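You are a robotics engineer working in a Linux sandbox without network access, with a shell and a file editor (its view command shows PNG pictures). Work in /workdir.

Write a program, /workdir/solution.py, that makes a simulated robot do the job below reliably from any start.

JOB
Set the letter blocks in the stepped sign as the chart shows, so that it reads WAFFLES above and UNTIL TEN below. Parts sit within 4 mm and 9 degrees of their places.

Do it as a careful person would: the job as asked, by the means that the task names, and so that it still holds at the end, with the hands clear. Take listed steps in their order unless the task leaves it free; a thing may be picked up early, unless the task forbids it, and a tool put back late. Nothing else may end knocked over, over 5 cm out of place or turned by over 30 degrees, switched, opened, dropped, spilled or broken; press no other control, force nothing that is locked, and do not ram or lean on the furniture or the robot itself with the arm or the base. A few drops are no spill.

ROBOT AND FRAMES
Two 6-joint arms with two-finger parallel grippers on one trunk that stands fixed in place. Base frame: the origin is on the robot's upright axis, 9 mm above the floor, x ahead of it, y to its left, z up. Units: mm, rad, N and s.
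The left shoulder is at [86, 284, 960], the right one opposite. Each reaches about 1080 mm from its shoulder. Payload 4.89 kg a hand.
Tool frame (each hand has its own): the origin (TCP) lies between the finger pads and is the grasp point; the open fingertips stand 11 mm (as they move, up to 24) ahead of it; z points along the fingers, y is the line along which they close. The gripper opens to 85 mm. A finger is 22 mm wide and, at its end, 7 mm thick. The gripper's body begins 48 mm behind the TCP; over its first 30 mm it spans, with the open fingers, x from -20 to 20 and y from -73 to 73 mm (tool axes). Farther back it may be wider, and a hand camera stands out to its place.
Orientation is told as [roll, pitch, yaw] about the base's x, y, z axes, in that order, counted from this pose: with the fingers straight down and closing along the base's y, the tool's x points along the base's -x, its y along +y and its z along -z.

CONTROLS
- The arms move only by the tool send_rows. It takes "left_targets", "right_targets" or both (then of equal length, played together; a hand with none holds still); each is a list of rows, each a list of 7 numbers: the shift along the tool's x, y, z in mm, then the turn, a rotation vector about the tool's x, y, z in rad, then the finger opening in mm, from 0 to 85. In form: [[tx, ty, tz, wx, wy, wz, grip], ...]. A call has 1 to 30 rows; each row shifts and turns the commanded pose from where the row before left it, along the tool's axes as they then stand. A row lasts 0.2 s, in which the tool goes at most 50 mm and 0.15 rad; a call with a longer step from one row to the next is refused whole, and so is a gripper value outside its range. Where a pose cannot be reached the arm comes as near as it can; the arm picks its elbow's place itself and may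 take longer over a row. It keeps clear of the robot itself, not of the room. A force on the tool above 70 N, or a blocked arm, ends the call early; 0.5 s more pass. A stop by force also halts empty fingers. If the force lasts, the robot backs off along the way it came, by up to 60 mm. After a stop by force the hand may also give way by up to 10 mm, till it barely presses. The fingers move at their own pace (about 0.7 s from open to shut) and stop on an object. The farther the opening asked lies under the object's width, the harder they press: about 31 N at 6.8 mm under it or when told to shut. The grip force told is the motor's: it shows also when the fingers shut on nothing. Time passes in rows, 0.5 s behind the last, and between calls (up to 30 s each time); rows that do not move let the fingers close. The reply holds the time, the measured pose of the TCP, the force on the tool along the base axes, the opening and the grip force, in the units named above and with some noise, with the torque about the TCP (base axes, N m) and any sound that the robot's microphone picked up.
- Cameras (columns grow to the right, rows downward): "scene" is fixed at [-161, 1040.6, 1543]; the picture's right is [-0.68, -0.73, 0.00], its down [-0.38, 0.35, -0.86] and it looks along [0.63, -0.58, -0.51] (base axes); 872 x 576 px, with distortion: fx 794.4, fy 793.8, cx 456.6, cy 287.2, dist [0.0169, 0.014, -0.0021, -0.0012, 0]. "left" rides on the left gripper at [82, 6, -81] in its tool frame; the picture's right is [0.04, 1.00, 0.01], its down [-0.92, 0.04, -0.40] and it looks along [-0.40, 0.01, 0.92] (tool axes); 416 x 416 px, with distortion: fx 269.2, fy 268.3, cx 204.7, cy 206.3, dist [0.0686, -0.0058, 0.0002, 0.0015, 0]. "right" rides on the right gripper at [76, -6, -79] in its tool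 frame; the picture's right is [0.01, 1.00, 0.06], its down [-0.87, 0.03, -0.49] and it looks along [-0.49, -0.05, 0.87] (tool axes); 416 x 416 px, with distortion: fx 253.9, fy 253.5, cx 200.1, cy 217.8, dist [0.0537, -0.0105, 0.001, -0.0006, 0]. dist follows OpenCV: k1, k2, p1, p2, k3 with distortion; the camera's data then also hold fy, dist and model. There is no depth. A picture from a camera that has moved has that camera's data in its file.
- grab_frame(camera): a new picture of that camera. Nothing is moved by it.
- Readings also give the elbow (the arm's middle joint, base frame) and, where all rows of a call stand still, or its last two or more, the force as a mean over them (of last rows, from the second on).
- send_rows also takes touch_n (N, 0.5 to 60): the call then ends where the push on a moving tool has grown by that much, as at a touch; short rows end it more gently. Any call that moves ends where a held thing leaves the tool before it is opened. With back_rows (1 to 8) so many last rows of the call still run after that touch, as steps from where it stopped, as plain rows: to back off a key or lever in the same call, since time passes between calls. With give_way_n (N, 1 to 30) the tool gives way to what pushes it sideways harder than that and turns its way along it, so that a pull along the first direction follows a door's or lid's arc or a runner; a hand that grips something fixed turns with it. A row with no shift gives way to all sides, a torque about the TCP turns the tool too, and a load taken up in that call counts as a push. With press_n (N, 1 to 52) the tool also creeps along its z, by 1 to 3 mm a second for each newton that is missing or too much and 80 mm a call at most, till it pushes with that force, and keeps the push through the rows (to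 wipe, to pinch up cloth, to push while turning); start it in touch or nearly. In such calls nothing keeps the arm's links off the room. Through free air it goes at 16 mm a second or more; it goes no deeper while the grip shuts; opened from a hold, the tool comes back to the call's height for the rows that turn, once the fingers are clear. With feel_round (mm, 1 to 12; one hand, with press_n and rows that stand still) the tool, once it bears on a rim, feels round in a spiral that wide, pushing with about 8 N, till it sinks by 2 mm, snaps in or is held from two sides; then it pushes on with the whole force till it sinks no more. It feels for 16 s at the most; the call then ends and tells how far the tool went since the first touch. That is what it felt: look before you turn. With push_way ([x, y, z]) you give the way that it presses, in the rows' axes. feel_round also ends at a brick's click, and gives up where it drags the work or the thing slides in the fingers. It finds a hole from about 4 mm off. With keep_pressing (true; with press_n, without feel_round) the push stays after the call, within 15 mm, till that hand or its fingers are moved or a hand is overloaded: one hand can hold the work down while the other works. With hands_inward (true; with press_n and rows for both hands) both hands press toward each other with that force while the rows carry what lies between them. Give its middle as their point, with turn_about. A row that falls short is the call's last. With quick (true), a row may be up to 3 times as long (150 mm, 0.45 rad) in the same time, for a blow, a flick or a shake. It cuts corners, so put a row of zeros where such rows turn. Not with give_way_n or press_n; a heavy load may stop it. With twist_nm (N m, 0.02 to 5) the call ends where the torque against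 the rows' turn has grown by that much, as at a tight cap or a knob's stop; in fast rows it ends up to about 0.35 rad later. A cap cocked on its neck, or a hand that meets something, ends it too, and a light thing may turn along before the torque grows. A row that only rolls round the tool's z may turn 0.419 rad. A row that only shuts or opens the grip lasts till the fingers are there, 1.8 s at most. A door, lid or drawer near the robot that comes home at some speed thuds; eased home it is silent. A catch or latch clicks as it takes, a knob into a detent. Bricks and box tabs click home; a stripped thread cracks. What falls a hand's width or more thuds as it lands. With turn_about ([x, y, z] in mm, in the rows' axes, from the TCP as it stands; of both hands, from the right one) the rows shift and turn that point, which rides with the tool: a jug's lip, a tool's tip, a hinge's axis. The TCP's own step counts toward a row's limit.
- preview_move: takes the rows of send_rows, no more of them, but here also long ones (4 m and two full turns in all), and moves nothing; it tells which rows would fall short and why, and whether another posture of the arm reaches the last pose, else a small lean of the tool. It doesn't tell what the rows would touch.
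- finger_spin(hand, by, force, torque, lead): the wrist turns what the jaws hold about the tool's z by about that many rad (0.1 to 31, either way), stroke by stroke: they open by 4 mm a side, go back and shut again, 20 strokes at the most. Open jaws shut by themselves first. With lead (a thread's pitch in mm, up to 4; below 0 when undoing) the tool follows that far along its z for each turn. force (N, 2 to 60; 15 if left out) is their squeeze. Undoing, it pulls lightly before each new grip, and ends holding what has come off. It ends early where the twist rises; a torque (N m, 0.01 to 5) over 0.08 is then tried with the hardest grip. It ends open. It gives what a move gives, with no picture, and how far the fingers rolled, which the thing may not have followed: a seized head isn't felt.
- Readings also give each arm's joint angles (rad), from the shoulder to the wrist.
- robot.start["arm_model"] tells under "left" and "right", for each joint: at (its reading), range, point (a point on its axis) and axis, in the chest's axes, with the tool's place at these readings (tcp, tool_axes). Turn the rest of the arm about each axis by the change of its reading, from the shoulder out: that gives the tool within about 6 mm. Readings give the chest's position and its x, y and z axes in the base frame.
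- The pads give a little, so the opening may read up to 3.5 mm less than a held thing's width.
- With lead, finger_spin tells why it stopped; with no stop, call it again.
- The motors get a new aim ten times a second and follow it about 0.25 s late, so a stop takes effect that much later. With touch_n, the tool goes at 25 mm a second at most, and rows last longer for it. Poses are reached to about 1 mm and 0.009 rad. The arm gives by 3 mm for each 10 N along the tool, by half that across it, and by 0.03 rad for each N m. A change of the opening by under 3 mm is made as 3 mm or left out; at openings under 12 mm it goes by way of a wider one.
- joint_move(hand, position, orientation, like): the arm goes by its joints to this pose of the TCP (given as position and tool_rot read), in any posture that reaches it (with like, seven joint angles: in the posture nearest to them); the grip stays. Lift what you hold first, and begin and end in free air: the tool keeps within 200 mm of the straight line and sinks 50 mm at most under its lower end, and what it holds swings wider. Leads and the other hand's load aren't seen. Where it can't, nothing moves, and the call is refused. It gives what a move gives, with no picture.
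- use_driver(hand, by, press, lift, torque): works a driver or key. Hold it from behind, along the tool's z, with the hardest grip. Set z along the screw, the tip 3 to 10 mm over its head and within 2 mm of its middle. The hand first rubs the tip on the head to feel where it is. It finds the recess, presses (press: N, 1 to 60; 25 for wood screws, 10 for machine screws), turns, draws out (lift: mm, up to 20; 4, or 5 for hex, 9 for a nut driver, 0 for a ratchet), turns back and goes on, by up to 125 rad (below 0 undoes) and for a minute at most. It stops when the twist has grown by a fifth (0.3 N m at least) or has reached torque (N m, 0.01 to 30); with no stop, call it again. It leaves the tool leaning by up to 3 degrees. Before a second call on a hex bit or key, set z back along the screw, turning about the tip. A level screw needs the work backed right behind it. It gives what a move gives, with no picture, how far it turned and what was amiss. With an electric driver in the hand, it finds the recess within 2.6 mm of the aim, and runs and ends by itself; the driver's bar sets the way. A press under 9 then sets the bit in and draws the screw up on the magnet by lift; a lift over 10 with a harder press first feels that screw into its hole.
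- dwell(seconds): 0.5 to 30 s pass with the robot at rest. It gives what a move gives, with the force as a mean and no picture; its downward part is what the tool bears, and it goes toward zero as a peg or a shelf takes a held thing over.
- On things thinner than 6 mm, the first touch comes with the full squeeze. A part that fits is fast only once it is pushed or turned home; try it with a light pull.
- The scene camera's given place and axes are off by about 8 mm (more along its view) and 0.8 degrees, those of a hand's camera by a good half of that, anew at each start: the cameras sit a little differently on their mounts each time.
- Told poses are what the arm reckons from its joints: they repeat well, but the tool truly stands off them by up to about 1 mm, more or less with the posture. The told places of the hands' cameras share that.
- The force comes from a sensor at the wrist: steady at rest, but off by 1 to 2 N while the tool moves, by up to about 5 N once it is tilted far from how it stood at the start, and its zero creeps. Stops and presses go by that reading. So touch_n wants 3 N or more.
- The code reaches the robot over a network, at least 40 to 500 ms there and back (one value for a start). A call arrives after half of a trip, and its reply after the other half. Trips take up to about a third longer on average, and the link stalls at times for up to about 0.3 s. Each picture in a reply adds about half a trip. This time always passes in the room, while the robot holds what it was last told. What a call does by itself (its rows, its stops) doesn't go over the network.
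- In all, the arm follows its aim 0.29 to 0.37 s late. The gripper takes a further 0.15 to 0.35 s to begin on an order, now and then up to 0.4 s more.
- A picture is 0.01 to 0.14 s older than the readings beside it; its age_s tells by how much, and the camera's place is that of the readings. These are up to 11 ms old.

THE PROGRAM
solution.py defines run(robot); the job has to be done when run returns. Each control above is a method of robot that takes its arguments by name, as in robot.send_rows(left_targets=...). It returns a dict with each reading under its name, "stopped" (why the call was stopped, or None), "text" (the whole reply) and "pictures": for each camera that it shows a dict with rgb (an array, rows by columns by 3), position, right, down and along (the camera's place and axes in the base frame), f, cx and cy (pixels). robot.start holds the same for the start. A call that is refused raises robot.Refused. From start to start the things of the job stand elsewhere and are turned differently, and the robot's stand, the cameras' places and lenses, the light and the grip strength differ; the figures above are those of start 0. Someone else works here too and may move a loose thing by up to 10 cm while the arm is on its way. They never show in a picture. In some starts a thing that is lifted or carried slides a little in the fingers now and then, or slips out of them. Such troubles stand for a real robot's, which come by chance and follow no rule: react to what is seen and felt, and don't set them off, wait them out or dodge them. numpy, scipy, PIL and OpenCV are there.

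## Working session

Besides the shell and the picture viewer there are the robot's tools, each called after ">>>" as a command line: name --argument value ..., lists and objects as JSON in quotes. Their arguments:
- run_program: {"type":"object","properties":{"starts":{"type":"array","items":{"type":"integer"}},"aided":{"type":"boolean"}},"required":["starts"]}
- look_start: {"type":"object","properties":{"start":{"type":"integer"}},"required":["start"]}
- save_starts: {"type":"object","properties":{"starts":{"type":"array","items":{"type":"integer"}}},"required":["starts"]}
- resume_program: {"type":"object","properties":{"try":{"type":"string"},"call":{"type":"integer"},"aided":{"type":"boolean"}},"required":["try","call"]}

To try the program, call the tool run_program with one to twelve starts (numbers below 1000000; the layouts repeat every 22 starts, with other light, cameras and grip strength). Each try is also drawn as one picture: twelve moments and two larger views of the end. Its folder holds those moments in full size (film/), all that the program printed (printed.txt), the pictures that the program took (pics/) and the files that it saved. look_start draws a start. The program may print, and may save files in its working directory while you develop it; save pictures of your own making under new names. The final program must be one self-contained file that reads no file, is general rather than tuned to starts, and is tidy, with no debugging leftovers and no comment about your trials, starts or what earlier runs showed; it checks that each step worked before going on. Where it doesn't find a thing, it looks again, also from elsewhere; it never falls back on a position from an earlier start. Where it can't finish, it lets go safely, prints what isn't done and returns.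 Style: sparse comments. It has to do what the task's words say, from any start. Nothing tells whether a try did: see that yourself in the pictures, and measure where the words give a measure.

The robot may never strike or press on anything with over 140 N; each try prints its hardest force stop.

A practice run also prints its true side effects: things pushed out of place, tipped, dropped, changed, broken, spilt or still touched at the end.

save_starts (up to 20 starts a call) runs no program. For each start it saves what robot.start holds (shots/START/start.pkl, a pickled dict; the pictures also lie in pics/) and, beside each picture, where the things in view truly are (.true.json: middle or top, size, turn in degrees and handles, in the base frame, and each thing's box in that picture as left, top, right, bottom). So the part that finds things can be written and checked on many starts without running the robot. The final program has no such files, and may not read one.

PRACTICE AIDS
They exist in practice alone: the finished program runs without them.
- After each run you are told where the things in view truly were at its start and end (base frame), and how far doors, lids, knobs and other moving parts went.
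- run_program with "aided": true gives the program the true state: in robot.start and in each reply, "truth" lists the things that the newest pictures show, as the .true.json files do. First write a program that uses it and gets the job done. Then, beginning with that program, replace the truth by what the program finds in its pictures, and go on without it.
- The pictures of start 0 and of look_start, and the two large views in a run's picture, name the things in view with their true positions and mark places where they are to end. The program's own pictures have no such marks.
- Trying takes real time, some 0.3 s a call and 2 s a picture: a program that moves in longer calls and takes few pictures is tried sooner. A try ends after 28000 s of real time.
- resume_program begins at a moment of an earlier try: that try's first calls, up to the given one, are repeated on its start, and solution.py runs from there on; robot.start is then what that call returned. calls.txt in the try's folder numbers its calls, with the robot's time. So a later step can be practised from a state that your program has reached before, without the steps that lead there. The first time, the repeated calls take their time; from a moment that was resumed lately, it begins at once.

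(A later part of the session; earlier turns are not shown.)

```bash
cd /workdir && cat src/p8_set.py
```

```text
# ---------------------------------------------------------------- setting the blocks

class Job(Scene):
    def __init__(self, robot):
        super().__init__(robot)
        self.move = None
        self.doubts = []
        self.tries = Counter()
        self.given_up = set()
        self.shunned = []

    def free_spots(self, block):
        """Well spread spots to put a block down on, the best first, and what speaks against each."""
        spots = self.table.spots(15, 45)
        space = np.min([box.distance(spots) for box in self.things(block) + self.racks + self.shunned], 0)
        reach = np.array([norm((spots - arm.shape.shoulder)[:, :2]) for arm in self.arms])
        costs = ramp(space, 75, 30) + ramp(self.table.inset(spots), 110, 45)
        chosen = []
        for index in np.argsort(costs + reach.sum(0) / 400):
            if space[index] > 34 and (norm(spots[chosen] - spots[index]) > 70).all():
                chosen.append(index)
        return spots[chosen[:24]], costs[chosen[:24]]

    def planner(self, block, *ignored):
        boxes = {arm: self.furniture(arm) + self.things(block, *ignored) + self.racks for arm in self.arms}
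        return Planner(block, boxes, *self.free_spots(block))

    def sight(self, block, view):
        """Makes sure that a loose block is where it is thought to be, and measures it closely."""
        evidence, before = self.evidence([view]), block.frame
        step, _ = climb(lambda steps: np.subtract(*evidence.sums(nudged(before, steps))), np.zeros(3), (1.5, 1.5, 0.08), 2)
        fits = []
        for start in (before, nudged(before, step)):
            block.frame = start
            fits.append((evidence.outlined(block, self.blocks), block.frame))
        support, block.frame = max(fits, key=lambda fit: fit[0])
        distance, angle = difference(before, block.frame)
        log(f"see {distance:.1f} {angle:.2f} {support:.2f}")  # DEV
        if support < (0.75 if evidence.denies(block) else 0.55) or distance > 8 or angle > 0.4:
            self.loose.remove(block)
            raise Trouble("a block is not where it was", block.centre)

    def pick(self, move):
        arm, block = move.arm, move.block
        self.reach(arm, backed_off(nudged(block.frame, move.twist * Z) @ move.grip), move.opening)
        self.sight(block, arm.look())
        self.loose.remove(block)
        tool = nudged(block.frame, move.twist * Z) @ move.grip
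        near = shifted(tool, -28 * tool[:3, 2])
        met = arm.send(arm.line(near, 5) + arm.line(tool, 5, near), touch_n=6)
        if not met:
            arm.set_grip(SHUT)
        if met or abs(arm.gap - move.width) > 4:
            self.let_go(arm, max(arm.gap, move.opening) + 3 * (not met))
            raise Trouble("the fingers " + ("met something" if met else "missed a block"), block.centre)
        self.move = move._replace(grip=move.grip @ pose((inverse(tool) @ arm.tool)[:3, 3] * [1, 0, 1]))
        arm.follow(arm.line(lifted(arm.tool)))

    def carry(self, goal):
        """Brings the held block over its goal and looks at how it sits in the fingers."""
        arm, block, grip = self.move.arm, self.move.block, self.move.grip
        points = apply(inverse(grip), grid((-0.32, 0, 0.32), [0], (-0.38, -0.1, 0.15, 0.38)) * block.size)
        self.reach(arm, lifted(goal @ grip), load=np.column_stack([points, np.full(len(points), 8.0)]))
        if not arm.holds:
            raise Trouble("a block slipped out", arm.tool[:3, 3])
        view = arm.look()
        self.move = self.move._replace(grip=block.held(view, grip, arm.gap))
        return view

    @staticmethod
    def let_go(arm, opening):
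        arm.set_grip(opening)
        clear = shifted(arm.tool, -25 * arm.tool[:3, 2])
        arm.send(arm.line(clear, 13) + arm.line(backed_off(arm.tool), 20, clear))

    def put_down(self, goal):
        view = self.carry(goal)
        arm, block, tool = self.move.arm, self.move.block, goal @ self.move.grip
        points = grid(*goal[:2, 3:] + np.arange(-26, 27, 4), [self.table.height])
        pale, seen = view.at(view.pale, points)
        covered = np.sum(seen & (pale > 0.5) & ~hidden(self.things() + self.racks + [block.box], view.eye, points, 6))
        log(f"cov {covered}")  # DEV
        if covered > 15:
            self.shunned.append(Box(goal, block.size / 2))
            raise Trouble("something lies where a block was to go", goal[:3, 3])
        near = shifted(tool, 10 * Z)
        arm.send(arm.line(near, 5) + arm.line(shifted(tool, -8 * Z), 1.5, near), touch_n=4)
        log(f"down {(arm.tool - tool)[2, 3]:.1f}")  # DEV
        if (arm.tool - tool)[2, 3] > 22 or not arm.holds:
            raise Trouble("a block could not be put down", goal[:3, 3])
        block.frame = goal
        self.loose.append(block)
        self.let_go(arm, self.move.width + Planner.PLAY)
        self.sight(block, arm.look())

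    def set_aside(self):
        """Puts a block that is still in the fingers on a free spot."""
        if not (self.move and self.move.arm.holds):
            return False
        self.move.arm.rise()
        self.tries["aside"] += 1
        self.put_down(self.planner(self.move.block).aside(self.move, self.tries["aside"] - 1))
        self.tries["aside"] = 0
        return True

    @staticmethod
    def work_in(arm, home):
        """Lowers the held block into its pocket, trying all round if it lands on the rim; tells whether it is in."""
        def height():
            return (arm.tool - home)[2, 3]

        shifts = grid(np.arange(-3, 4) * 1.5, np.arange(-2, 3) * 1.1)
        shifts = shifts[np.argsort(norm(shifts / (1.5 + 2 * norm(home[:2, 2]), 1)))[:17]]
        top, lift = height(), []
        for shift in shifts @ np.array([np.cross(Z, home[:3, 1]), home[:3, 1]]):
            above = shifted(home, shift + top * Z)
            arm.send(lift + [above] + arm.line(shifted(home, shift - 2 * Z), 1.5, above), touch_n=10)
            log(f"in {height():.1f}")  # DEV
            if not (arm.holds and -5 < height() - POCKET[2] < 6):
                break
            top = max(height(), POCKET[2]) + 3
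            lift = [shifted(arm.tool, (top - height()) * Z)] * 2
        if arm.holds and 2.5 < height() < POCKET[2] - 5:
            arm.send([arm.tool] * 8, press_n=9, push_way=(-home[2, :3]).tolist())
            log(f"PRESSED {height():.1f}")  # DEV
        return height() < POCKET[2] - 5

    def insert(self, index):
        arm, block = self.move.arm, self.move.block
        for _ in range(2):
            self.track_sign(self.carry(self.sign.seat(index)), [block.box], 0.55)
            above = shifted(self.sign.seat(index) @ self.move.grip, (POCKET[2] + 7) * Z)
            arm.follow(arm.line(above, 5, shifted(above, (arm.tool - above)[2, 3] * Z)), touch_n=6)
            self.track_sign(arm.look(), [Box(arm.tool @ inverse(self.move.grip), block.size / 2)], 0.3)
            if self.work_in(arm, self.sign.seat(index) @ self.move.grip):
                break
            arm.rise()
        else:
            raise Trouble("a block would not go into its pocket", arm.tool[:3, 3])
        self.let_go(arm, self.move.width + Planner.PLAY)
        block.frame = self.sign.seat(index)
        support = self.evidence([arm.look()]).outlined(block, self.blocks)
        log(f"ok {support:.2f}")  # DEV
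        block.frame = self.sign.seat(index)
        if support < 0.4:
            self.loose.append(Block(block.frame, block.size))
            raise Trouble("a block did not stay in its pocket", block.centre)
        self.seated[index] = block

    def transfer(self, move, index=None):
        log(f"\n#{len(SPY.calls)} {move.block.letter}{index} {move.arm.name[0]} c{move.cost:.1f} w{move.width:.0f} t{np.degrees(np.arccos(-0.9999 * (move.goal @ move.grip)[2, 2])):.0f} tw{move.twist} {'F' if move.final else move.goal[:2, 3].round()}")  # DEV
        self.pick(move)
        if move.final and index is not None:
            self.insert(index)
        else:
            self.put_down(move.goal)

    def next_pockets(self):
        """The open pockets of the low row, else of the high one, whose blocks bar the hand from the low row."""
        pockets = [index for index in self.open_pockets() if index not in self.given_up]
        return [index for index in pockets if index < len(LINES[0])] or pockets

    def suiting(self, *pockets):
        letters = {POCKETS[index][0] for index in pockets if self.tries[index] < 15}
        return [block for block in self.loose if block.letter in letters]

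    def fill(self):
        """Moves a block into a pocket, or to a place from which it can go there."""
        for index in sorted(self.next_pockets(), key=lambda index: self.tries[index] // 5):
            moves = list(filter(None, (self.planner(block).to_pocket(self.sign.seat(index)) for block in self.suiting(index))))
            if moves:
                self.tries[index] += 1
                self.transfer(min(moves, key=lambda move: move.cost), index)
                return True
        return False

    def stand_free(self, blocks):
        """Moves the first of some blocks that can be taken to a free spot, and reads it there."""
        for block in blocks:
            move = self.tries[block] < 3 and self.planner(block).to_view()
            if move:
                self.tries[block] += 1
                self.transfer(move)
                self.views = []
                self.read_blocks([block])
                return True
        return False

    def clear_sign(self):
        return self.stand_free(block for block in self.loose if self.sign.boxes()[0].hides(block.centre, block.centre - 200 * Z))

    def turn_unread(self):
        return self.stand_free(self.unread() if self.lacking() else [])

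    def make_room(self):
        """Moves a block that is needed later out of the way of one that can't be taken."""
        for index in self.next_pockets():
            for block in self.suiting(index):
                others = sorted(self.suiting(*self.open_pockets()), key=lambda other: norm(other.centre - block.centre))[1:7]
                groups = (others[count::-1] for count in range(len(others)))
                if self.stand_free(next((group for group in groups if self.planner(block, *group).to_pocket(self.sign.seat(index))), [])):
                    return True
        return False

    def search(self):
        """Looks over the whole table again; if that has not helped, gives up the pockets in hand."""
        if not self.next_pockets():
            return False
        self.tries["search", len(self.seated)] += 1
        if self.tries["search", len(self.seated)] > 2:
            self.given_up.update(self.next_pockets())
        else:
            self.loose = []
            self.survey_afresh()
        return True

    def read_back(self):
        """Reads the sign afresh; what is plainly not as it should be counts as not set."""
        self.tries["reading"] += 1
        if self.tries["reading"] > 3:
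            return False
        self.views = []
        self.seated = {index: Block(self.sign.seat(index), block.size) for index, block in self.seated.items()}
        self.read_blocks(list(self.seated.values()))
        evidence = self.evidence(self.views)
        supports = {index: evidence.outlined(block, self.blocks) for index, block in self.seated.items()}
        wrong = [index for index, block in self.seated.items()
                 if (not self.sits_in(block, index) if block.letter else 0 < supports[index] < 0.4)]
        log("\nback", "".join(b.letter or "?" for _, b in sorted(self.seated.items())), len(self.views), wrong, f"{min(supports.values(), default=0):.2f}", np.max([difference(b.frame, self.sign.seat(i)) for i, b in self.seated.items()], 0))  # DEV
        if len(wrong) > 3 and self.tries["reading"] == 1:
            self.sign_lost = True
            return True
        for index in wrong:
            self.loose.append(self.seated.pop(index))
            self.doubts.append(self.loose[-1].centre)
        return bool(wrong)

    def look_again(self):
        """Looks for the sign if it has moved, and over the places where something went amiss."""
        if self.sign_lost:
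            self.find_sign_again()
        elif self.doubts:
            self.survey_afresh(self.doubts)
            self.doubts = []
        else:
            return False
        return True

    def work(self):
        """Again and again takes the first step that has something to do."""
        self.find_furniture()
        self.survey()
        log(len(self.views), "views", "".join(sorted(b.letter or "?" for b in self.loose)))  # DEV
        surveyed(self)  # DEV
        steps = (self.set_aside, self.look_again, self.clear_sign, self.fill, self.turn_unread, self.make_room,
                 self.search, self.read_back)
        setbacks = 0
        for _ in range(150):
            try:
                if setbacks > 7 or not any(step() for step in steps):
                    return
                setbacks = 0
            except Trouble as trouble:
                print("Setback:", trouble)
                self.doubts += trouble.places
                setbacks += 1

    def withdraw(self):
        """Lets go safely and takes both hands away from the work."""
        for step in (self.set_aside, *(lambda arm=arm: self.park(arm) for arm in self.arms * 2)):
            try:
                step()
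            except Trouble as trouble:
                print("While withdrawing:", trouble)
```

```bash
cd /workdir && cat src/p6_arm.py
```

```text
# ---------------------------------------------------------------- moving an arm

OPEN, SHUT = 85.0, 0.0


class Arm:
    FINGER_SPARE, HAND_SPARE = 1.0, 6.0

    def __init__(self, robot, name):
        self.robot, self.name = robot, name
        self.shape = Kinematics(robot.start["arm_model"][name], np.array(robot.start["chest position"]))
        self.camera = Camera()
        self.note(robot.start)
        self.grip, self.link_spare = OPEN, 12.0
        self.view = self.look()
        self.window = ndimage.binary_erosion(self.view.clear, iterations=25)
        self.told_mount = inverse(self.tool) @ self.view.told
        lens, along = self.told_mount[:3, 3], self.told_mount[:3, 2]
        self.hand_balls = np.array(
            [(0, y, -68, 22) for y in (-25, 0, 25)] + [(0, y, -92, 26) for y in (-22, 22)]
            + [(0, 0, z, 41) for z in (-112, -135)] + [(-44, y, z, 19) for y in (-10, 10) for z in (-104, -124)]
            + [(*(lens - 14 * along), 24), (*(lens * 0.7 - 50 * Z), 16)], float)

    @property
    def mount(self):
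        return self.told_mount @ self.camera.mount(self.camera.correction)

    @property
    def posture(self):
        return self.shape.solve(self.tool)[0]

    @property
    def holds(self):
        return self.grip == SHUT and self.gap > 5

    def note(self, reply):
        axes = Rotation.from_euler("xyz", reply[self.name + "_tool_rot"]).as_matrix() @ FINGERS_DOWN
        self.tool = pose(reply[self.name + "_position"], axes)
        self.gap = float(reply[self.name + "_finger_gap"])
        self.force = np.array(reply[self.name + "_contact_force"], float)

    def look(self):
        picture = self.robot.grab_frame(camera=self.name)["pictures"][self.name]
        return View(picture, self.camera, self.tool, self.gap)

    def balls(self, postures, gap, load=None):
        """Centres and radii, with room to spare, of balls for the hand with its load and for the links."""
        groups = [finger_balls(gap) + [0, 0, 0, self.FINGER_SPARE], self.hand_balls + [0, 0, 0, self.HAND_SPARE]]
        hand = np.vstack(groups if load is None else groups + [load])
        links, radii = self.shape.link_balls(postures)
        return (apply(self.shape.tool_pose(postures), hand[:, :3]), hand[:, 3]), (links, radii + self.link_spare)

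    def clearance(self, postures, boxes, gap, load=None):
        """The room that the hand and the links have in each posture."""
        return np.array([room(*balls, boxes) for balls in self.balls(postures, gap, load)])

    def outline(self, posture):
        """Boxes round the arm in a posture, for the other arm to keep off."""
        axes = turn(posture[0] * Z)
        return [Box.between(pose(axes=axes), (centres @ axes - radii[:, None]).min(0) - 10,
                            (centres @ axes + radii[:, None]).max(0) + 10) for centres, radii in self.balls(posture, OPEN)]

    def send(self, tools, grip=None, **options):
        """Sends one row for each pose and tells why the arm stopped, if it did."""
        self.grip = self.grip if grip is None else float(np.clip(grip, SHUT, OPEN))
        for first in range(0, len(tools), 30):
            part = np.array([self.tool, *tools[first:first + 30]])
            steps = inverse(part[:-1]) @ part[1:]
            rows = np.column_stack([steps[:, :3, 3], Rotation.from_matrix(steps[:, :3, :3]).as_rotvec(),
                                    np.full(len(steps), self.grip)])
            try:
                reply = self.robot.send_rows(**{self.name + "_targets": rows.tolist()}, **options)
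            except self.robot.Refused as refusal:
                raise Trouble(f"a move was refused: {refusal}") from None
            self.note(reply)
            if reply["stopped"]:
                return reply["stopped"]
        return None

    def line(self, goal, step=25.0, start=None):
        """Poses along a straight line, drawn in where they are out of reach."""
        start = self.tool if start is None else start
        swing = Rotation.from_matrix(start[:3, :3].T @ goal[:3, :3]).as_rotvec()
        shift = goal[:3, 3] - start[:3, 3]
        count = int(max(norm(shift) / step, norm(swing) / 0.13)) + 1
        shares = np.arange(1, count + 1)[:, None] / count
        tools = pose(start[:3, 3] + shares * shift, start[:3, :3] @ turn(shares * swing))
        return list(self.shape.tool_pose(self.shape.solve(tools)[0]))

    def follow(self, tools, grip=None, **options):
        """Goes through poses in free air and makes sure that the hand has arrived."""
        way = [self.tool, *tools]
        stopped = self.send(tools, grip, **options)
        if stopped and "blocked" in stopped:
            passed = np.argmin([np.dot(difference(self.tool, tool), (1, 300)) for tool in way])
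            back = way[max(passed - 1, 0)::-1]
            self.send(self.line(back[0]) + back)
            self.link_spare += 15
        elif not stopped and norm(self.force) > 15:
            # Rows count from the commanded pose, which lies beyond what the hand has met.
            met, self.tool = self.tool, tools[-1]
            stopped = self.send(self.line(met)) or "it met something"
        distance, angle = difference(self.tool, tools[-1])
        if not stopped and (distance > 3 or angle > 0.03):
            self.send([self.tool] * 3)
            distance, angle = difference(self.tool, tools[-1])
        if stopped or distance > 8 or angle > 0.08:
            raise Trouble(f"the {self.name} hand did not arrive ({stopped or 'it fell short'})", self.tool[:3, 3])

    def rise(self):
        """Lifts the hand off whatever it touches."""
        self.send(self.line(lifted(self.tool), 15))

        self.send([self.tool] * 2, opening)

    def route(self, goal, boxes, gap, load=None):
        """Tool poses along a clear way to a posture, or None."""
        start = self.posture
        ends = self.clearance(np.array([start, goal]), boxes, gap, load)
        rises = [np.array([0, -up - back / 2, back, 0, 0, 0]) for back in (0, 0.5, 1.0) for up in (0, 0.05, 0.1, 0.18, 0.3)]
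        pairs = sorted(itertools.product(rises, repeat=2), key=lambda pair: -pair[0][1] - pair[1][1])
        for first, second in pairs:
            corners = [start, start + first, goal + second, goal]
            postures = np.vstack([start[None]] + [self.leg(a, b) for a, b in zip(corners, corners[1:]) if (a != b).any()])
            tools = self.shape.tool_pose(postures)
            if (postures[:, 1] < min(-0.6, start[1])).any() or (postures[:, 2] > 2.7).any():
                continue
            travel = np.concatenate([[0], np.cumsum(norm(np.diff(tools[:, :3, 3], axis=0)))])
            wanted = np.minimum(ends[0, 0] + 0.15 * travel, ends[0, 1] + 0.15 * (travel[-1] - travel))
            hand, links = self.clearance(postures, boxes, gap, load)
            if (hand >= np.minimum(20, wanted) - 2).all() and links.min() >= min(0, ends[1].min()) - 3:
                return list(tools[2::2]) + [tools[-1]]
        return None

    def leg(self, start, end):
        """Postures from one to another, two for each row, with a halt at the end."""
        shares = np.linspace(0, 1, 13)
        tools = self.shape.tool_pose(start + shares[:, None] * (end - start))
        steps = inverse(tools[:-1]) @ tools[1:]
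        effort = np.maximum(norm(steps[:, :3, 3]) / 42, Rotation.from_matrix(steps[:, :3, :3]).magnitude() / 0.135)
        effort = np.concatenate([[0], np.cumsum(np.maximum(effort, np.abs(end - start)[:3].max() / 12 / 0.14))])
        shares = np.interp(np.linspace(0, effort[-1], 2 * int(effort[-1] + 1) + 1), effort, shares)
        return start + np.concatenate([shares[1:], [1, 1]])[:, None] * (end - start)

    def viewpoints(self, target, distances, slants):
        """Camera poses that show a point and that the arm can take, with their postures."""
        rows = grid(np.arange(16) * np.pi / 8, np.radians(slants), np.arange(10) * np.pi / 5, (0, 0.35), distances)
        axes = turn(rows[:, :1] * Z) @ turn(rows[:, 1:2] * Y) @ turn(rows[:, 2:3] * Z) @ FINGERS_DOWN
        cameras = pose(target - rows[:, 4:] * axes[:, :, 2], axes @ turn(rows[:, 3:4] * X))
        tools = cameras @ inverse(self.mount)
        postures, fine = self.shape.solve(tools)
        fine &= (tools[:, 2, 2] < -0.5) & (postures[:, 2] > 0.3) & (postures[:, 3] < 0.5) & (np.abs(postures[:, 4]) < 0.8)
        return cameras[fine], postures[fine]

    def would_show(self, cameras, points):
        """Whether each point would be well inside the picture from each camera pose, with the fingers open."""
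        local = apply(inverse(cameras), points)
        return (local[..., 2] > 50) & (sample(self.window, self.view.pixels(local)) > 0.5)


# ---------------------------------------------------------------- planning how to move a block

LIFT = 65.0
Move = namedtuple("Move", "cost block arm grip width opening twist goal final")


def lifted(tools):
    return shifted(tools, LIFT * Z)


def backed_off(tools):
    along = tools[..., :3, 2]
    return shifted(tools, -LIFT * along + 40 * (1 + along[..., 2:]) * Z)


class Planner:
    """Finds a chain of moves that brings a block to a goal, by way of free places on the table if need be."""

    PLAY = 11.0
    RESTS = pose(axes=turn(np.pi / 2 * np.array([0 * X, Y, -Y, X, -X, 2 * Y])))

    def __init__(self, block, boxes, spots, spot_costs):
        self.block, self.boxes, self.spots, self.spot_costs = block, boxes, spots, spot_costs
        self.size = size = block.size
        grips, axis = [], np.eye(3)

        def add(tip, along, closing, cost, twistable):
            grips.extend((pose(tip - fingertip(size[closing]) * along, np.column_stack([np.cross(way, along), way, along])),
                          size[closing], cost, twistable) for way in (axis[closing], -axis[closing]))

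        for (closing, entry), side, tilt in itertools.product(
                itertools.permutations(range(3), 2), (1, -1), np.radians(np.arange(-60, 61, 7.5))):
            along = turn(tilt * axis[closing]) @ axis[entry] * -side
            tip = side * size / 2 * axis[entry] + along * (20 - 7 * abs(tilt))
            beyond = tip * np.sign(along) + 11 * np.abs(np.cross(axis[closing], along)) - (size / 2 - 2.5)
            tip -= np.sign(along) * np.maximum(beyond, 0) * (np.abs(along) > 0.45)
            cost = (0.6, 0.0, 1.0)[closing] + 0.4 * (entry != 2 or side != 1)
            add(tip, along, closing, cost, cost == 0)
        # Grips on an upper corner reach farthest.
        for side, tilt in itertools.product((1, -1), np.radians(np.arange(30, 57, 3.75))):
            along = turn(side * tilt * Y) @ -Z
            add(size * (side / 4, 0, 0.5) + along * (17 - 7 * tilt), along, 1, 1.6, True)
        self.grips, self.widths, self.grip_costs, self.twistable = map(np.array, zip(*grips))

    def opening(self, width, twist):
        return min(OPEN, width + self.PLAY + self.size[0] * abs(np.sin(twist)))

    def strain(self, arm, tools, width, opening):
        """How awkward it is to take hold or let go in each tool pose; endless where it can't be done."""
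        costs = np.arccos(np.clip(-tools[:, 2, 2], -1, 1))
        for poses, gap, short in ((tools, opening, -1.5), (tools, width, 0), (shifted(tools, 20 * Z), width, -0.5),
                                  (shifted(tools, -25 * tools[:, :3, 2]), opening, 1),
                                  (lifted(tools), width, 25), (backed_off(tools), opening, 25)):
            postures, fine = arm.shape.solve(poses, short)
            costs[~fine] = np.inf
            fine = np.isfinite(costs)
            if fine.any():
                hand, links = arm.clearance(postures[fine], self.boxes[arm], gap)
                costs[fine] += np.where(np.minimum(hand, links) > 0, 0.08, np.inf) * (
                    0.01 + 2 * ramp(hand, 8, 0) + 2 * ramp(links, 40, 0) + ramp(postures[fine, 2], 0.5, 0.16)
                    + ramp(np.abs(postures[fine, 5]), 2.6, 2.95))
        return costs

    def costs(self, arm, frames, wanted=True, twist=0.0):
        """The strain of each wanted grip on a block in each pose."""
        tools = frames[:, None] @ self.grips
        costs = np.full(tools.shape[:2], np.inf)
        for width in self.size:
            chosen = wanted & (self.widths == width) & (tools[..., 2, 2] < -0.45) & (np.abs(tools[..., 2, 1]) < 0.75)
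            if chosen.any():
                costs[chosen] = self.strain(arm, tools[chosen], width, self.opening(width, twist))
        return costs

    def places(self, count, rests):
        """Block poses on the first free spots, and what speaks against each."""
        rows = grid(range(len(self.spots[:count])), np.arange(12) * np.pi / 6, range(rests))
        numbers, rests = rows[:, 0].astype(int), self.RESTS[rows[:, 2].astype(int)]
        frames = flat_pose(*self.spots[numbers].T, rows[:, 1]) @ rests
        return shifted(frames, np.abs(rests[:, 2, :3]) @ self.size[:, None] / 2 * Z), self.spot_costs[numbers]

    def to_pocket(self, seat):
        ends = {arm: self.costs(arm, seat[None], self.grip_costs == 0) for arm in self.boxes}
        best = min(end.min() for end in ends.values())
        return self.first_move(seat[None], {arm: np.where(end < best + 0.45, 2 * end, np.inf) for arm, end in ends.items()}, True)

    def to_places(self, goals, costs):
        return self.first_move(goals, {arm: self.costs(arm, goals) + costs[:, None] for arm in self.boxes}, False)

    def to_view(self):
        """Toward a place where the block stands upright and faces the robot."""
        goals, costs = self.places(12, 1)
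        return self.to_places(goals, costs + goals[:, 0, 3] / 200 - goals[:, 0, 1])

    def aside(self, move, skip):
        """A goal for a block that is already held, on none of the first spots that are to be skipped."""
        goals, costs = self.places(24, 6)
        costs = costs + self.strain(move.arm, goals @ move.grip, move.width, move.opening) + 2 * (goals[:, 2, 2] < 0.9)
        goals, costs = goals.reshape(len(self.spots), -1, 4, 4), costs.reshape(len(self.spots), -1)
        spots = np.flatnonzero(costs.min(1) < costs.min() + 1.5)
        if not len(spots):
            raise Trouble("there is no room to put a block down")
        spot = spots[skip % len(spots)]
        return goals[spot, np.argmin(costs[spot])]

    def first_move(self, goals, ends, exact):
        """The first move of the shortest chain; ends holds each arm's strain for each goal and grip.

        Fingers that come askew turn a standing block as they shut. That extends the reach but is not exact.
        """
        block = self.block
        free_standing = abs(block.frame[2, 2]) > 0.99 and block.centre[2] - self.spots[0, 2] < self.size[2] / 2 + 3
        twists = sorted(np.arange(-6, 7) / 8, key=abs) if free_standing else [0.0]
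        picks = {arm: np.vstack([self.costs(arm, nudged(block.frame, twist * Z)[None], self.twistable | (twist == 0), twist)
                                 + self.grip_costs + 8 * abs(twist) for twist in twists]) for arm in self.boxes}
        tables = {}
        for stage, (count, rests) in enumerate([(24, 1), (9, 6), (9, 6), (9, 6), (0, 0)]):
            moves = []
            for arm, end in ends.items():
                totals = picks[arm] + end.min(0)
                if exact and stage == 0:
                    totals[int(block.frame[2, 2] > 0.9999):] = np.inf
                twist, grip = np.unravel_index(np.argmin(totals), totals.shape)
                width = self.widths[grip]
                moves.append(Move(totals.min(), block, arm, self.grips[grip], width, self.opening(width, twists[twist]),
                                  twists[twist], goals[np.argmin(end[:, grip])], stage == 0))
            move = min(moves, key=lambda move: move.cost)
            if np.isfinite(move.cost):
                return move
            if not count or not all(np.isfinite(list(costs.values())).any() for costs in (picks, ends)):
                return None
            goals, costs = self.places(count, rests)
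            if rests not in tables:
                tables[rests] = {arm: self.costs(arm, goals) for arm in self.boxes}
            onward = np.min([(table + self.grip_costs + ends[arm].min(0)).min(1) for arm, table in tables[rests].items()], 0)
            ends = {arm: table + (onward + costs + 3)[:, None] for arm, table in tables[rests].items()}
```

```bash
cd /workdir && cat src/p7_job.py
```

```text
# ---------------------------------------------------------------- looking over the table

class Scene:
    """What is known of the things on the table, and the looking that finds it out."""

    NEAR = 150.0

    def __init__(self, robot):
        self.arms = [Arm(robot, "left"), Arm(robot, "right")]
        self.views = [arm.view for arm in self.arms]
        self.table = self.chart = self.sign = None
        self.racks, self.loose, self.seated = [], [], {}
        self.parked = set()
        self.sign_lost = True

    @property
    def blocks(self):
        return self.loose + list(self.seated.values())

    def other(self, arm):
        return self.arms[arm is self.arms[0]]

    def rest_posture(self, arm):
        return np.array([self.table.yaw + (0.25 if arm.name == "left" else 0.0), -0.4, 2.0, 0, 0, 0])

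    def things(self, *without):
        return self.chart.boxes() + self.sign.boxes() + [block.box for block in self.blocks if block not in without]

    def furniture(self, arm):
        other, side = self.other(arm), np.sign(arm.shape.shoulder[1])
        trunk = [Box(pose((0, -250 * side, 1000)), (190, 280, 700)), Box(pose((0, 0, 600)), (190, 300, 490))]
        chart = [Box(box.frame, box.half + (12, 4, 4)) for box in self.chart.boxes()]
        return self.table.boxes() + chart + trunk + other.outline(self.rest_posture(other))

    def low_zone(self):
        """The space over the table in which something may stand unseen."""
        return Box(self.table.frame, (*self.table.half, BLOCK[2] + (ROW_Z[1] if self.sign_lost else 4)))

    def off_limits(self, arm):
        return self.furniture(arm) + [self.low_zone()] + self.things()

    def travel(self, arm, posture, grip=None, load=None):
        other, gap = self.other(arm), max(arm.gap, grip or 0)
        boxes = self.off_limits(arm) + other.outline(other.posture)
        if arm.clearance(arm.posture[None], [self.low_zone()] + self.things(), gap, load)[0] < 0:
            arm.rise()
        tools = arm.route(posture, boxes, gap, load)
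        if tools is None:
            raise Trouble(f"there is no clear way for the {arm.name} arm")
        self.parked.discard(arm)
        arm.follow(tools, grip)

    def park(self, arm):
        if arm not in self.parked:
            self.travel(arm, self.rest_posture(arm))
            self.parked.add(arm)

    def reach(self, arm, tool, grip=None, load=None):
        self.park(self.other(arm))
        self.travel(arm, arm.shape.solve(tool)[0], grip, load)

    def take(self, arm):
        self.views.append(arm.look())
        return self.views[-1]

    def look_at(self, target, worth, distances, slants, arms=None):
        """Takes the most worthwhile picture of a point; worth rates camera poses, 0 being useless."""
        options = []
        for arm in arms or self.arms:
            cameras, postures = arm.viewpoints(target, distances, slants)
            if len(cameras):
                effort = np.abs(postures - arm.posture).max(1) + 3 * (self.other(arm) not in self.parked)
                values = worth(arm, cameras) / (1 + 0.05 * effort)
                for view in self.views:
                    values *= 0.1 + 0.9 * ramp(norm(cameras[:, :3, 3] - view.eye), 0, 40)
                best = np.argsort(-values)[:600]
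                hand, links = arm.clearance(postures[best], self.off_limits(arm), OPEN)
                best = best[(values[best] > 0) & (hand > 20) & (links > 15)]
                options += [(values[index], arm, postures[index]) for index in best[:2]]
        for _, arm, posture in sorted(options, key=lambda option: -option[0]):
            try:
                self.reach(arm, arm.shape.tool_pose(posture), OPEN)
                return self.take(arm)
            except Trouble as trouble:
                print("While looking:", trouble)
        return None

    def look_round(self, rise, yaws):
        """Pans both cameras over the table, with the wrists near where they stand."""
        for arm in self.arms:
            wrist = arm.tool[:3, 3] - arm.shape.tool * arm.tool[:3, 2]
            wrist[2] = arm.shape.shoulder[2] + rise
            for yaw in yaws:
                axes = turn(yaw * Z) @ turn(-0.35 * Y) @ FINGERS_DOWN
                goal = pose(wrist + arm.shape.tool * axes[:, 2], axes)
                arm.follow(arm.line(goal, 40) + [goal])
                self.take(arm)
            self.relearn(arm)

    def relearn(self, arm):
        views = [view for view in self.views if view.camera is arm.camera]
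        arm.camera.learn_colours(views)
        for view in views:
            view.refresh()

    def find_furniture(self):
        """Finds table, chart and sign, looking from new places till that works."""
        for rise, yaws in ((370, (-0.45, 0.65)), (430, (1.0, 0.1, -0.8)), (340, (-0.2, 0.4))):
            try:
                for arm in self.arms if self.sign else ():
                    self.park(arm)
                self.parked.clear()
                self.look_round(rise, yaws)
                self.table = Table(self.views, AHEAD[2])
                self.chart = Chart(self.views, self.table)
                self.sign = Sign.find(self.views, self.table, self.chart.boxes())
                if self.sign and self.calibrate():
                    return
            except Trouble as trouble:
                print("While looking:", trouble)
        raise Trouble("the sign was not found")

    def view_sign(self, earlier=(), arms=None, distances=(190, 240, 300, 380, 460)):
        """Takes a sharp picture of the pockets that differs from the earlier ones."""
        mouths, step = self.sign.mouths(), self.sign.boxes()[2:]

        def worth(arm, cameras):
            eyes = cameras[:, None, :3, 3]
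            shown = arm.would_show(cameras, mouths) & ~hidden(step, eyes, mouths, -0.2)
            value = (shown * unit(eyes - mouths)[..., 2] ** 2 / norm(eyes - mouths)).sum(1)
            for view in earlier:
                swing = Rotation.from_matrix(view.frame[:3, :3].T @ cameras[:, :3, :3]).magnitude()
                value *= (0.05 + swing.clip(0, 1.6)) * (0.3 + ramp(norm(eyes[:, 0] - view.eye), 0, 150))
            return value

        return self.look_at(mouths.mean(0), worth, distances, (5, 15, 25, 35, 45), arms)

    def calibrate(self):
        """Measures the sign, the table's height and the cameras' seats from several views of the sign."""
        views, good = [], []
        for arm in sorted(self.arms, key=lambda arm: norm(arm.shape.shoulder - self.sign.state[:3])):
            own = []
            while sum(view in good for view in own) < 5 and len(own) < 8:
                distances = (400, 460) if len(own) == 2 else (190, 240, 300) if good else (300, 380)
                view = self.view_sign(own, [arm], distances) or self.view_sign(own, [arm])
                if view is None:
                    break
                own.append(view)
                views.append(view)
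                if not good:
                    self.sign = Sign.find(own, self.table, self.chart.boxes()) or self.sign
                good = self.sign.calibrate(views)
            self.relearn(arm)
        log("cal", len(good), len(views), self.sign.state * [1, 1, 1, 1, 100])  # DEV
        if len(good) < 3:
            return False
        self.sign.state = Sign.counted_off(Sign.scorer(self.views, self.chart.boxes()), self.sign.state)
        self.sign_lost = False
        self.table = Table(self.views, self.sign.state[2])
        self.chart = Chart(self.views, self.table)
        return True

    def cover(self, spots):
        """Takes pictures till each spot has been seen to be bare, or seen well from two places."""
        blockers = self.chart.boxes() + self.sign.boxes()
        spots = spots[np.min([box.distance(spots) for box in blockers], 0) > 12] + 8 * Z

        def sharp(eyes):
            rays = eyes - spots
            return (norm(rays) < 450) & (unit(rays)[..., 2] > 0.72) & ~hidden(blockers, eyes, spots)

        for _ in range(14):
            for view in self.views:
                spots = spots[np.prod(view.at(cv2.erode(view.green, np.ones((7, 7))), spots), 0) < 0.5]
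            count, first_eye = np.zeros(len(spots)), np.full(spots.shape, 1e4)
            for view in self.views:
                seen = view.shows(view.project(spots), 12) & sharp(view.eye) & (norm(first_eye - view.eye) > 80)
                first_eye[seen & (count == 0)] = view.eye
                count += seen
            spots, first_eye, need = spots[count < 2], first_eye[count < 2], 2 - count[count < 2]
            if need.sum() < 3:
                return
            near = norm(spots[:, None] - spots) < 170
            group = near[np.argmax(near @ need)]

            def worth(arm, cameras):
                eyes = cameras[:, None, :3, 3]
                return (arm.would_show(cameras, spots) & sharp(eyes) & (norm(first_eye - eyes) > 85)) @ need - 1

            if not self.look_at(np.average(spots, 0, need * group), worth, (260, 340), (5, 20, 35)):
                spots = spots[~group]

    def read_blocks(self, blocks):
        """Takes pictures of the blocks' faces till their letters are plain or can't be seen any better."""
        looks = Counter()
        while True:
            for block, view in itertools.product(blocks, self.views):
                block.read(view, self.things(block))
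            unread = [block for block in blocks if not block.letter and looks[block] < 4]
            if not unread:
                return
            faces = [(block, way) for block in unread for way in (0, 2)
                     if block.odds[way:way + 2].max() > block.odds.max() - 4 and norm(block.centre - unread[0].centre) < 300]

            def worth(arm, cameras):
                gains = np.array([arm.would_show(cameras, block.box.corners()).all(1) * ramp(
                    block.legibility(way, cameras[:, :3, 3], self.things(block)) - 0.6 * block.sharpness[way], 0.15, 0.7)
                    for block, way in faces])
                return gains.sum(0) * np.sqrt(gains[[block is unread[0] for block, _ in faces]].sum(0))

            looks[unread[0]] += 1 if self.look_at(unread[0].centre, worth, (170, 230, 300), (10, 25, 40, 55)) else 4

    def evidence(self, views):
        return Evidence(views, self.table, self.chart, self.sign, self.racks)

    def spots(self, step, places=()):
        """Spots of the table within reach, near some places if any are given."""
        spots = self.table.spots(step, 12)
        keep = np.min([norm((spots - arm.shape.shoulder)[:, :2]) for arm in self.arms], 0) < 1130
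        if places:
            keep &= np.min([norm((spots - place)[:, :2]) for place in places], 0) < self.NEAR
        return spots[keep & (self.chart.boxes()[1].distance(spots) > 3)]

    def open_pockets(self):
        """The pockets still to fill, those first that are hardest to reach."""
        reach = np.min([norm(self.sign.mouths() - arm.shape.shoulder) for arm in self.arms], 0)
        return [index for index in np.argsort(-reach) if POCKETS[index][0] != " " and index not in self.seated]

    def sits_in(self, block, index):
        distance, angle = difference(block.frame, self.sign.seat(index))
        return block.letter == POCKETS[index][0] and distance < 5 and angle < 0.2

    def lacking(self):
        """How many letters are still needed and have not been found."""
        needed = Counter(POCKETS[index][0] for index in self.open_pockets())
        return sum((needed - Counter(block.letter for block in self.loose)).values())

    def unread(self):
        """The unread blocks, but for those that stand in a rack."""
        return [block for block in self.loose if not block.letter
                and not (block.upright and hidden(self.racks, block.centre, block.centre - 200 * Z))]

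    def survey(self, places=()):
        """Finds and reads the blocks, near some places if any are given."""
        known = list(self.loose)
        self.cover(self.spots(20, places))
        if not places:
            self.racks = find_racks(self.views, self.table, self.chart.boxes() + self.sign.boxes())
        for _ in range(2):
            evidence, count = self.evidence(self.views), len(self.views)
            self.loose = [block for block in self.loose if not evidence.denies(block)]
            self.loose += evidence.find(self.spots(5, places), self.blocks)
            self.read_blocks(self.loose)
            if count == len(self.views):
                break
        for block in [block for block in self.loose if block not in known]:
            log(f"{evidence.outlined(block, self.blocks):.2f}"[1:])  # DEV
            if evidence.outlined(block, self.blocks) < 0.55 or not block.upright:
                self.inspect(block.centre, block)
        log("susp", len(evidence.suspects), self.lacking())  # DEV
        for spot in evidence.suspects[:8]:
            if self.lacking() > len(self.unread()) and all(block.box.distance(spot) > 12 for block in self.loose):
                self.inspect(spot)
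        self.read_blocks([block for block in self.loose if not block.views_read])
        for index, block in itertools.product(self.open_pockets(), self.loose):
            if self.sits_in(block, index):
                self.loose.remove(block)
                self.seated[index] = block

    def inspect(self, spot, supposed=None):
        """Looks at a spot from all round, for a block that may be askew, and corrects what was supposed there."""
        views, points = [], spot + (CORNERS + Z) * (20, 20, 10)

        def worth(arm, cameras):
            eyes = cameras[:, :3, 3]
            novelty = np.min([np.ones(len(eyes))] + [norm(unit(eyes - spot) - unit(view.eye - spot)) for view in views], 0)
            free = np.mean(~hidden(self.things(supposed), eyes[:, None], points), 1)
            return arm.would_show(cameras, points).all(1) * free ** 2 * novelty / norm(eyes - spot)

        for _ in range(4):
            views += filter(None, [self.look_at(spot, worth, (170, 230, 300), (10, 25, 40, 55))])
        evidence = self.evidence(views)
        block = evidence.find_askew(spot, [block for block in self.blocks if block is not supposed])
        if supposed:
            if supposed.box.distance(block.box.corners()).max() < 2.5 if block else (
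                    not views or evidence.outlined(supposed, self.blocks) > 0.45):
                return
            self.loose.remove(supposed)
        if block:
            self.loose.append(block)
            self.read_blocks([block])

    def survey_afresh(self, places=()):
        self.views = []
        if not places or self.sign.boxes()[0].distance(np.array(places)).min() < self.NEAR:
            for _ in range(3):
                view = self.view_sign(self.views)
                if view and len(self.views) == 1:
                    self.track_sign(view)
        self.survey(places)

    def track_sign(self, view, held=(), least=0.4):
        """Takes over the sign's pose from a view, which has to bear it out."""
        blockers = [*held, *(block.box for block in self.blocks)]
        self.sign.state[2] = self.table.height
        state, edges = self.sign.fitted(view, blockers, (2, 2, 0.2, 0.01), (5, 3, 2))
        log(f"sign {edges.support(scaled(state)):.2f}")  # DEV
        self.sign_lost = edges.sought < 15 or edges.support(scaled(state)) < least
        if self.sign_lost:
            raise Trouble("the sign is no longer where it was")
        self.set_sign(state)

    def set_sign(self, state):
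        self.sign.state = state
        for index, block in self.seated.items():
            block.frame = self.sign.seat(index)

    def find_sign_again(self):
        self.views = []
        for _ in range(3):
            self.view_sign(self.views, None, (380, 460))
        found = self.views and Sign.find(self.views, self.table, self.chart.boxes(), self.sign.scale, self.seated)
        if not found:
            raise Trouble("the sign was not found")
        self.set_sign(found.state)
        self.track_sign(self.view_sign() or self.views[0])
```

```bash
cd /workdir && cat src/p1_base.py; cat t_drop.py; cat scene.py
```

```text
"""Sets letter blocks in a stepped sign so that it reads WAFFLES above and UNTIL TEN below.

Lengths are in mm, angles in rad and poses are 4x4 matrices in the base frame. The frame of a
block, of the sign and of the chart has x to the reader's right, y away from the reader and z up.
"""
import copy
import itertools
from collections import Counter, namedtuple

import cv2
import numpy as np
from scipy import ndimage
from scipy.optimize import least_squares
from scipy.spatial.transform import Rotation

LINES = ("UNTIL TEN", "WAFFLES")

# Proportions of the parts; their common scale is measured.
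BLOCK = np.array([32.0, 12.0, 48.0])
ROUNDING = 1.3
PITCH = 38.0
POCKET = np.array([33.0, 13.3, 12.0])
ROW_Y = (-28.0, 28.0)
ROW_Z = (26.0, 62.0)
SIGN_PARTS = (((-180, -50, 0), (180, 50, 14)), ((-180, -44, 14), (180, -12, 26)),
              ((-180, 12, 14), (180, 50, 50)), ((-180, 12, 50), (180, 44, 62)))
CHART = np.array([430.0, 155.0, 268.0])
TABLE = np.array([700.0, 1200.0])
GROOVE_HEIGHT, RACK_HEIGHT = 6.0, 14.0
AHEAD = np.array([800.0, 100.0, 740.0])  # The middle of the reach, at a usual table's height.

X, Y, Z = np.eye(3)
FINGERS_DOWN = np.diag([-1.0, 1.0, -1.0])
CORNERS = np.array(list(itertools.product((-1.0, 1.0), repeat=3)))


class Trouble(Exception):
    """A step did not work; places tells where things may have changed."""

    def __init__(self, what, *places):
        super().__init__(what)
        self.places = list(places)


# ---------------------------------------------------------------- geometry

def turn(vector):
    return Rotation.from_rotvec(vector).as_matrix()


def pose(position=(0, 0, 0), axes=np.eye(3)):
    position, axes = np.asarray(position, float), np.asarray(axes, float)
    out = np.zeros(np.broadcast_shapes(position.shape[:-1], axes.shape[:-2]) + (4, 4))
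    out[..., :3, :3], out[..., :3, 3], out[..., 3, 3] = axes, position, 1
    return out


def flat_pose(x, y, z, yaw):
    x, y, z, yaw = np.broadcast_arrays(x, y, z, yaw)
    return pose(np.stack([x, y, z], -1), turn(yaw[..., None] * Z))


def scaled(rows):
    """Frames, with the scale in their axes, for rows of (x, y, z, yaw, scale)."""
    frames = flat_pose(*np.moveaxis(rows[..., :4], -1, 0))
    frames[..., :3, :3] *= rows[..., 4, None, None]
    return frames


def inverse(frame):
    return np.linalg.inv(frame)


def apply(frame, points):
    """Points (n, 3) of one frame or of a stack of frames, in the parent frame."""
    return np.asarray(points) @ np.swapaxes(frame[..., :3, :3], -1, -2) + frame[..., None, :3, 3]


def shifted(frame, shift):
    return pose(frame[..., :3, 3] + shift, frame[..., :3, :3])


def moved(frame, step):
    """The frame after steps of a shift and a turn about its own origin, both in base axes."""
    return pose(frame[:3, 3] + step[..., :3], turn(step[..., 3:]) @ frame[:3, :3])


def nudged(frame, step):
    """The frame after steps (dx, dy, dyaw) on the table."""
    return moved(frame, step @ np.eye(6)[[0, 1, 5]])


def heading(vector):
    return np.arctan2(vector[..., 1], vector[..., 0])


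def norm(vectors):
    return np.linalg.norm(vectors, axis=-1)


def unit(vectors):
    return vectors / np.maximum(norm(vectors), 1e-9)[..., None]


def difference(a, b):
    """Distance and angle between two poses."""
    return norm(a[:3, 3] - b[:3, 3]), Rotation.from_matrix(a[:3, :3].T @ b[:3, :3]).magnitude()


def grid(*axes):
    return np.stack(np.meshgrid(*axes, indexing="ij"), -1).reshape(-1, len(axes)).astype(float)


def ramp(value, zero, one):
    return np.clip((value - zero) / (one - zero), 0, 1)


def climb(score, start, steps, rounds):
    """Pattern search for the greatest score; score takes a stack of parameter rows."""
    best = np.array(start, float)
    pattern = grid(*[(0, -step, step) if step else (0,) for step in steps])
    pattern = pattern[np.count_nonzero(pattern, 1) <= 3]
    for _ in range(rounds):
        for _ in range(8):
            values = score(best + pattern)
            index = int(np.argmax(values))
            best = best + pattern[index]
            if index == 0:
                break
        pattern = pattern / 2
    return best, float(values[index])


class Box:
    def __init__(self, frame, half):
        self.frame, self.half = frame, np.asarray(half, float)

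    @classmethod
    def between(cls, frame, low, high):
        low, high = np.asarray(low, float), np.asarray(high, float)
        return cls(frame @ pose((low + high) / 2), (high - low) / 2)

    def local(self, points):
        return (points - self.frame[:3, 3]) @ self.frame[:3, :3]

    def corners(self, grow=0.0):
        return apply(self.frame, CORNERS * (self.half + grow))

    def distance(self, points):
        beyond = np.abs(self.local(points)) - self.half
        return norm(np.maximum(beyond, 0)) + np.minimum(beyond.max(-1), 0)

    def hides(self, eye, points, grow=0.0):
        """Whether the box stands between the eye and each point."""
        start = self.local(eye)
        way = self.local(points) - start
        way = np.where(np.abs(way) < 1e-9, 1e-9, way)
        a, b = (-self.half - grow - start) / way, (self.half + grow - start) / way
        enter, leave = np.minimum(a, b).max(-1), np.maximum(a, b).min(-1)
        return (enter < leave) & (enter < 1) & (leave > 0)


def hidden(boxes, eye, points, grow=0.0):
    out = np.zeros(np.broadcast_shapes(np.shape(eye), np.shape(points))[:-1], bool)
    for box in boxes:
        out |= box.hides(eye, points, grow)
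    return out


def room(centres, radii, boxes, most=40.0):
    """The least distance from the boxes for each row of balls."""
    least = np.full(len(centres), most)
    low, high = (centres - radii[:, None]).min(1) - most, (centres + radii[:, None]).max(1) + most
    for box in boxes:
        corners = box.corners()
        near = ((low < corners.max(0)) & (high > corners.min(0))).all(1)
        least[near] = np.minimum(least[near], (box.distance(centres[near]) - radii).min(1))
    return least


# ---------------------------------------------------------------- the arm's shape

def fingertip(gap):
    """How far the fingertips stand ahead of the TCP at this opening."""
    return np.sqrt(57.5 ** 2 - (gap / 2 - 5.7) ** 2) - 33.0


def finger_balls(gap):
    """Balls (x, y, z, radius) in the tool frame that stand for both fingers."""
    side, tip = gap / 2, fingertip(gap)
    balls = [(x, side + 3.6, tip - back, 3.6) for x in (-8, 0, 8) for back in (3, 9, 16, 24, 33)]
    balls += [(x, side + out, tip - back, radius) for x in (-3, 3)
              for out, back, radius in ((8, 20, 6), (11, 30, 7), (14, 40, 9), (24, 51, 9))]
    balls += [(x, side + 8, tip - 46, 8) for x in (-12, 12)]
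    balls += [(x, side * 0.6 + 10, tip - 64, 10) for x in (-10, 10)]
    balls += [(0, side * 0.6 + 41, tip - 68, 12), (0, 62, -80, 14)]
    balls = np.array(balls, float)
    return np.vstack([balls, balls * [1, -1, 1, 1]])


class Kinematics:
    """Postures are (heading, shoulder, elbow, wrist pitch from level, wrist roll, spin)."""

    LEAST_ELBOW = 0.11
    MOST_SPIN = 2.95

    def __init__(self, model, chest):
        points, axes = np.array(model["point"]), np.array(model["axis"])
        across = axes[1]
        self.shoulder = points[0] + chest
        self.upper = norm(np.cross(points[3] - points[1], across))
        self.fore = norm(np.cross(points[4] - points[3], across))
        self.offset = (points[5] - points[0]) @ across
        self.wrist = norm(np.cross(points[6] - points[5], axes[6]))
        self.tool = abs((points[5] - model["tcp"]) @ axes[6])
        self.span = (self.upper + self.fore) * np.cos(self.LEAST_ELBOW / 2)

    def chain(self, postures):
        """Tool poses, the joints (elbow and three at the wrist) and the arm's sideways axis."""
        head, lift, elbow, pitch, roll, spin = np.moveaxis(np.asarray(postures)[..., None], -2, 0)
        out, across = np.cos(head) * X + np.sin(head) * Y, np.cos(head) * Y - np.sin(head) * X
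        axes = turn(head * Z) @ turn(pitch * Y) @ turn(roll * X) @ turn(spin * Z) @ FINGERS_DOWN
        first = self.shoulder + self.upper * (np.sin(lift) * out + np.cos(lift) * Z)
        second = first + self.fore * (np.sin(lift + elbow) * out + np.cos(lift + elbow) * Z)
        third = second + self.offset * across
        fourth = third + self.wrist * (np.cos(pitch) * out - np.sin(pitch) * Z)
        return pose(fourth + self.tool * axes[..., 2], axes), (first, second, third, fourth), across

    def tool_pose(self, postures):
        return self.chain(postures)[0]

    def solve(self, tools, short=0.0):
        """The postures nearest to tool poses, and whether each can be taken and falls short by no more than that."""
        along = tools[..., :3, 2]
        centre = tools[..., :3, 3] - self.tool * along - self.shoulder
        head = heading(centre) - np.arcsin(np.clip(self.offset / norm(centre[..., :2]), -1, 1))
        rest = turn(-head[..., None] * Z) @ tools[..., :3, :3] @ FINGERS_DOWN
        pitch = np.arctan2(rest[..., 0, 2], rest[..., 2, 2])
        roll = -np.arcsin(np.clip(rest[..., 1, 2], -1, 1))
        spin = np.arctan2(rest[..., 1, 0], rest[..., 1, 1])
        out = centre[..., 0] * np.cos(head) + centre[..., 1] * np.sin(head) - self.wrist * np.cos(pitch)
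        up = centre[..., 2] + self.wrist * np.sin(pitch)
        cosine = (out ** 2 + up ** 2 - self.upper ** 2 - self.fore ** 2) / (2 * self.upper * self.fore)
        elbow = np.arccos(np.clip(cosine, -1, np.cos(self.LEAST_ELBOW)))
        lift = np.arctan2(out, up) - np.arctan2(self.fore * np.sin(elbow), self.upper + self.fore * np.cos(elbow))
        fine = ((np.hypot(out, up) < self.span + short) & (out > 150) & (elbow < 2.6) & (lift > -0.6)
                & (np.abs(spin) < self.MOST_SPIN) & (np.abs(roll) < 1.1) & (pitch < 0.9) & (pitch > -1.3))
        return np.stack([head, lift, elbow, pitch, roll, spin], -1), fine

    def link_balls(self, postures):
        """Centres (postures, n, 3) and radii of balls that stand for the arm's links."""
        tools, (elbow, second, third, fourth), across = self.chain(postures)
        inward, along = np.sign(self.offset) * across, tools[..., :3, 2]
        ahead = (fourth - third) / self.wrist
        balls = [(elbow + (second - elbow) * share, 48) for share in np.linspace(0.15, 1, 8)]
        balls += [(elbow, 52), (elbow + 135 * inward, 68), (second - 15 * inward, 48), (second + 65 * inward, 44)]
        balls += [(third + step * ahead, 47) for step in (-20, 15, 50)]
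        balls += [(fourth + step * along, 46) for step in (-20, 15, 50, 85)]
        return np.stack([centre for centre, _ in balls], -2), np.array([radius for _, radius in balls], float)


"""share of random lying poses that can't be picked"""
from scene import *
import sys
def cases(n,count):
    j=job(n);j.sign_lost=False;rng=np.random.default_rng(n);blocks=list(j.loose);order=sorted(j.open_pockets(),key=lambda i:i>8)
    while count:
        k=rng.integers(15);j.loose=list(blocks);j.seated={};b=None
        for i in order[:k+1]:
            b=next((b for b in j.loose if b.letter==POCKETS[i][0]),None)
            if b: j.loose.remove(b)
            if i!=order[k]: j.seated[i]=Block(j.sign.seat(i),BLOCK*j.sign.scale)
        if not b: continue
        u=min(1,rng.uniform(0,1.4));p=b.centre*(1-u)+u*j.sign.seat(order[k])[:3,3]+rng.normal(size=3)*45
        x=Block(flat_pose(p[0],p[1],j.table.height+b.size[1]/2,rng.uniform(0,6.3))@pose(axes=LYING),b.size)
        if room(apply(x.frame[None],Evidence.POINTS*x.size/2),np.zeros(len(Evidence.POINTS)),j.things()+j.racks)[0]<0 or j.table.inset(x.centre)<10: continue
        j.loose.append(x);count-=1;yield j,x,order[k]
def one(n):
    out=[]
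    for j,x,index in cases(n,40):
        P=j.planner(x,*j.suiting(*j.open_pockets()));r=9
        for tw in (0,.125,-.125,.25,-.25,.375,-.375,.5,-.5):
            if any(np.isfinite(P.costs(a,nudged(x.frame,tw*Z)[None],True,tw)).any() for a in j.arms): r=abs(tw);break
        out.append((r,j.sign.boxes()[0].distance(x.box.corners()).min(),j.chart.boxes()[0].distance(x.box.corners()).min(),min(k.distance(x.box.corners()).min() for k in j.racks),min(norm((x.centre-a.shape.shoulder)[:2]) for a in j.arms),j.sign.boxes()[0].local(x.centre)[1],n))
    return out
if __name__=='__main__':
    from multiprocessing import Pool
    R=np.vstack(Pool(2).map(one,[int(a) for a in sys.argv[1:]]));print({float(k):round(float((R[:,0]==k).mean()),3) for k in np.unique(R[:,0])});print(R[R[:,0]==9][:,1:].round().astype(int).tolist())
import pickle,glob
from util import *
import lib
from lib import *
lib.log=lambda *a:None
class Stub:
    class Refused(Exception): pass
    def __init__(s,n): s.start=start(n)
    def grab_frame(s,camera): return {'pictures':{camera:s.start['pictures'][camera]}}
def job(n):
    S=pickle.load(open(f'/workdir/scenes/{n}.pkl','rb'))
    j=Job(Stub(n%22))
    j.table=Table.__new__(Table);j.table.__dict__=S['table'];j.chart=Chart.__new__(Chart);j.chart.__dict__=S['chart']
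    j.sign=Sign(S['sign']);j.racks=[Box(*r) for r in S['racks']]
    for f,s,o in S['blocks']:
        b=Block(f,s);b.odds=o;j.loose.append(b)
    return j
```

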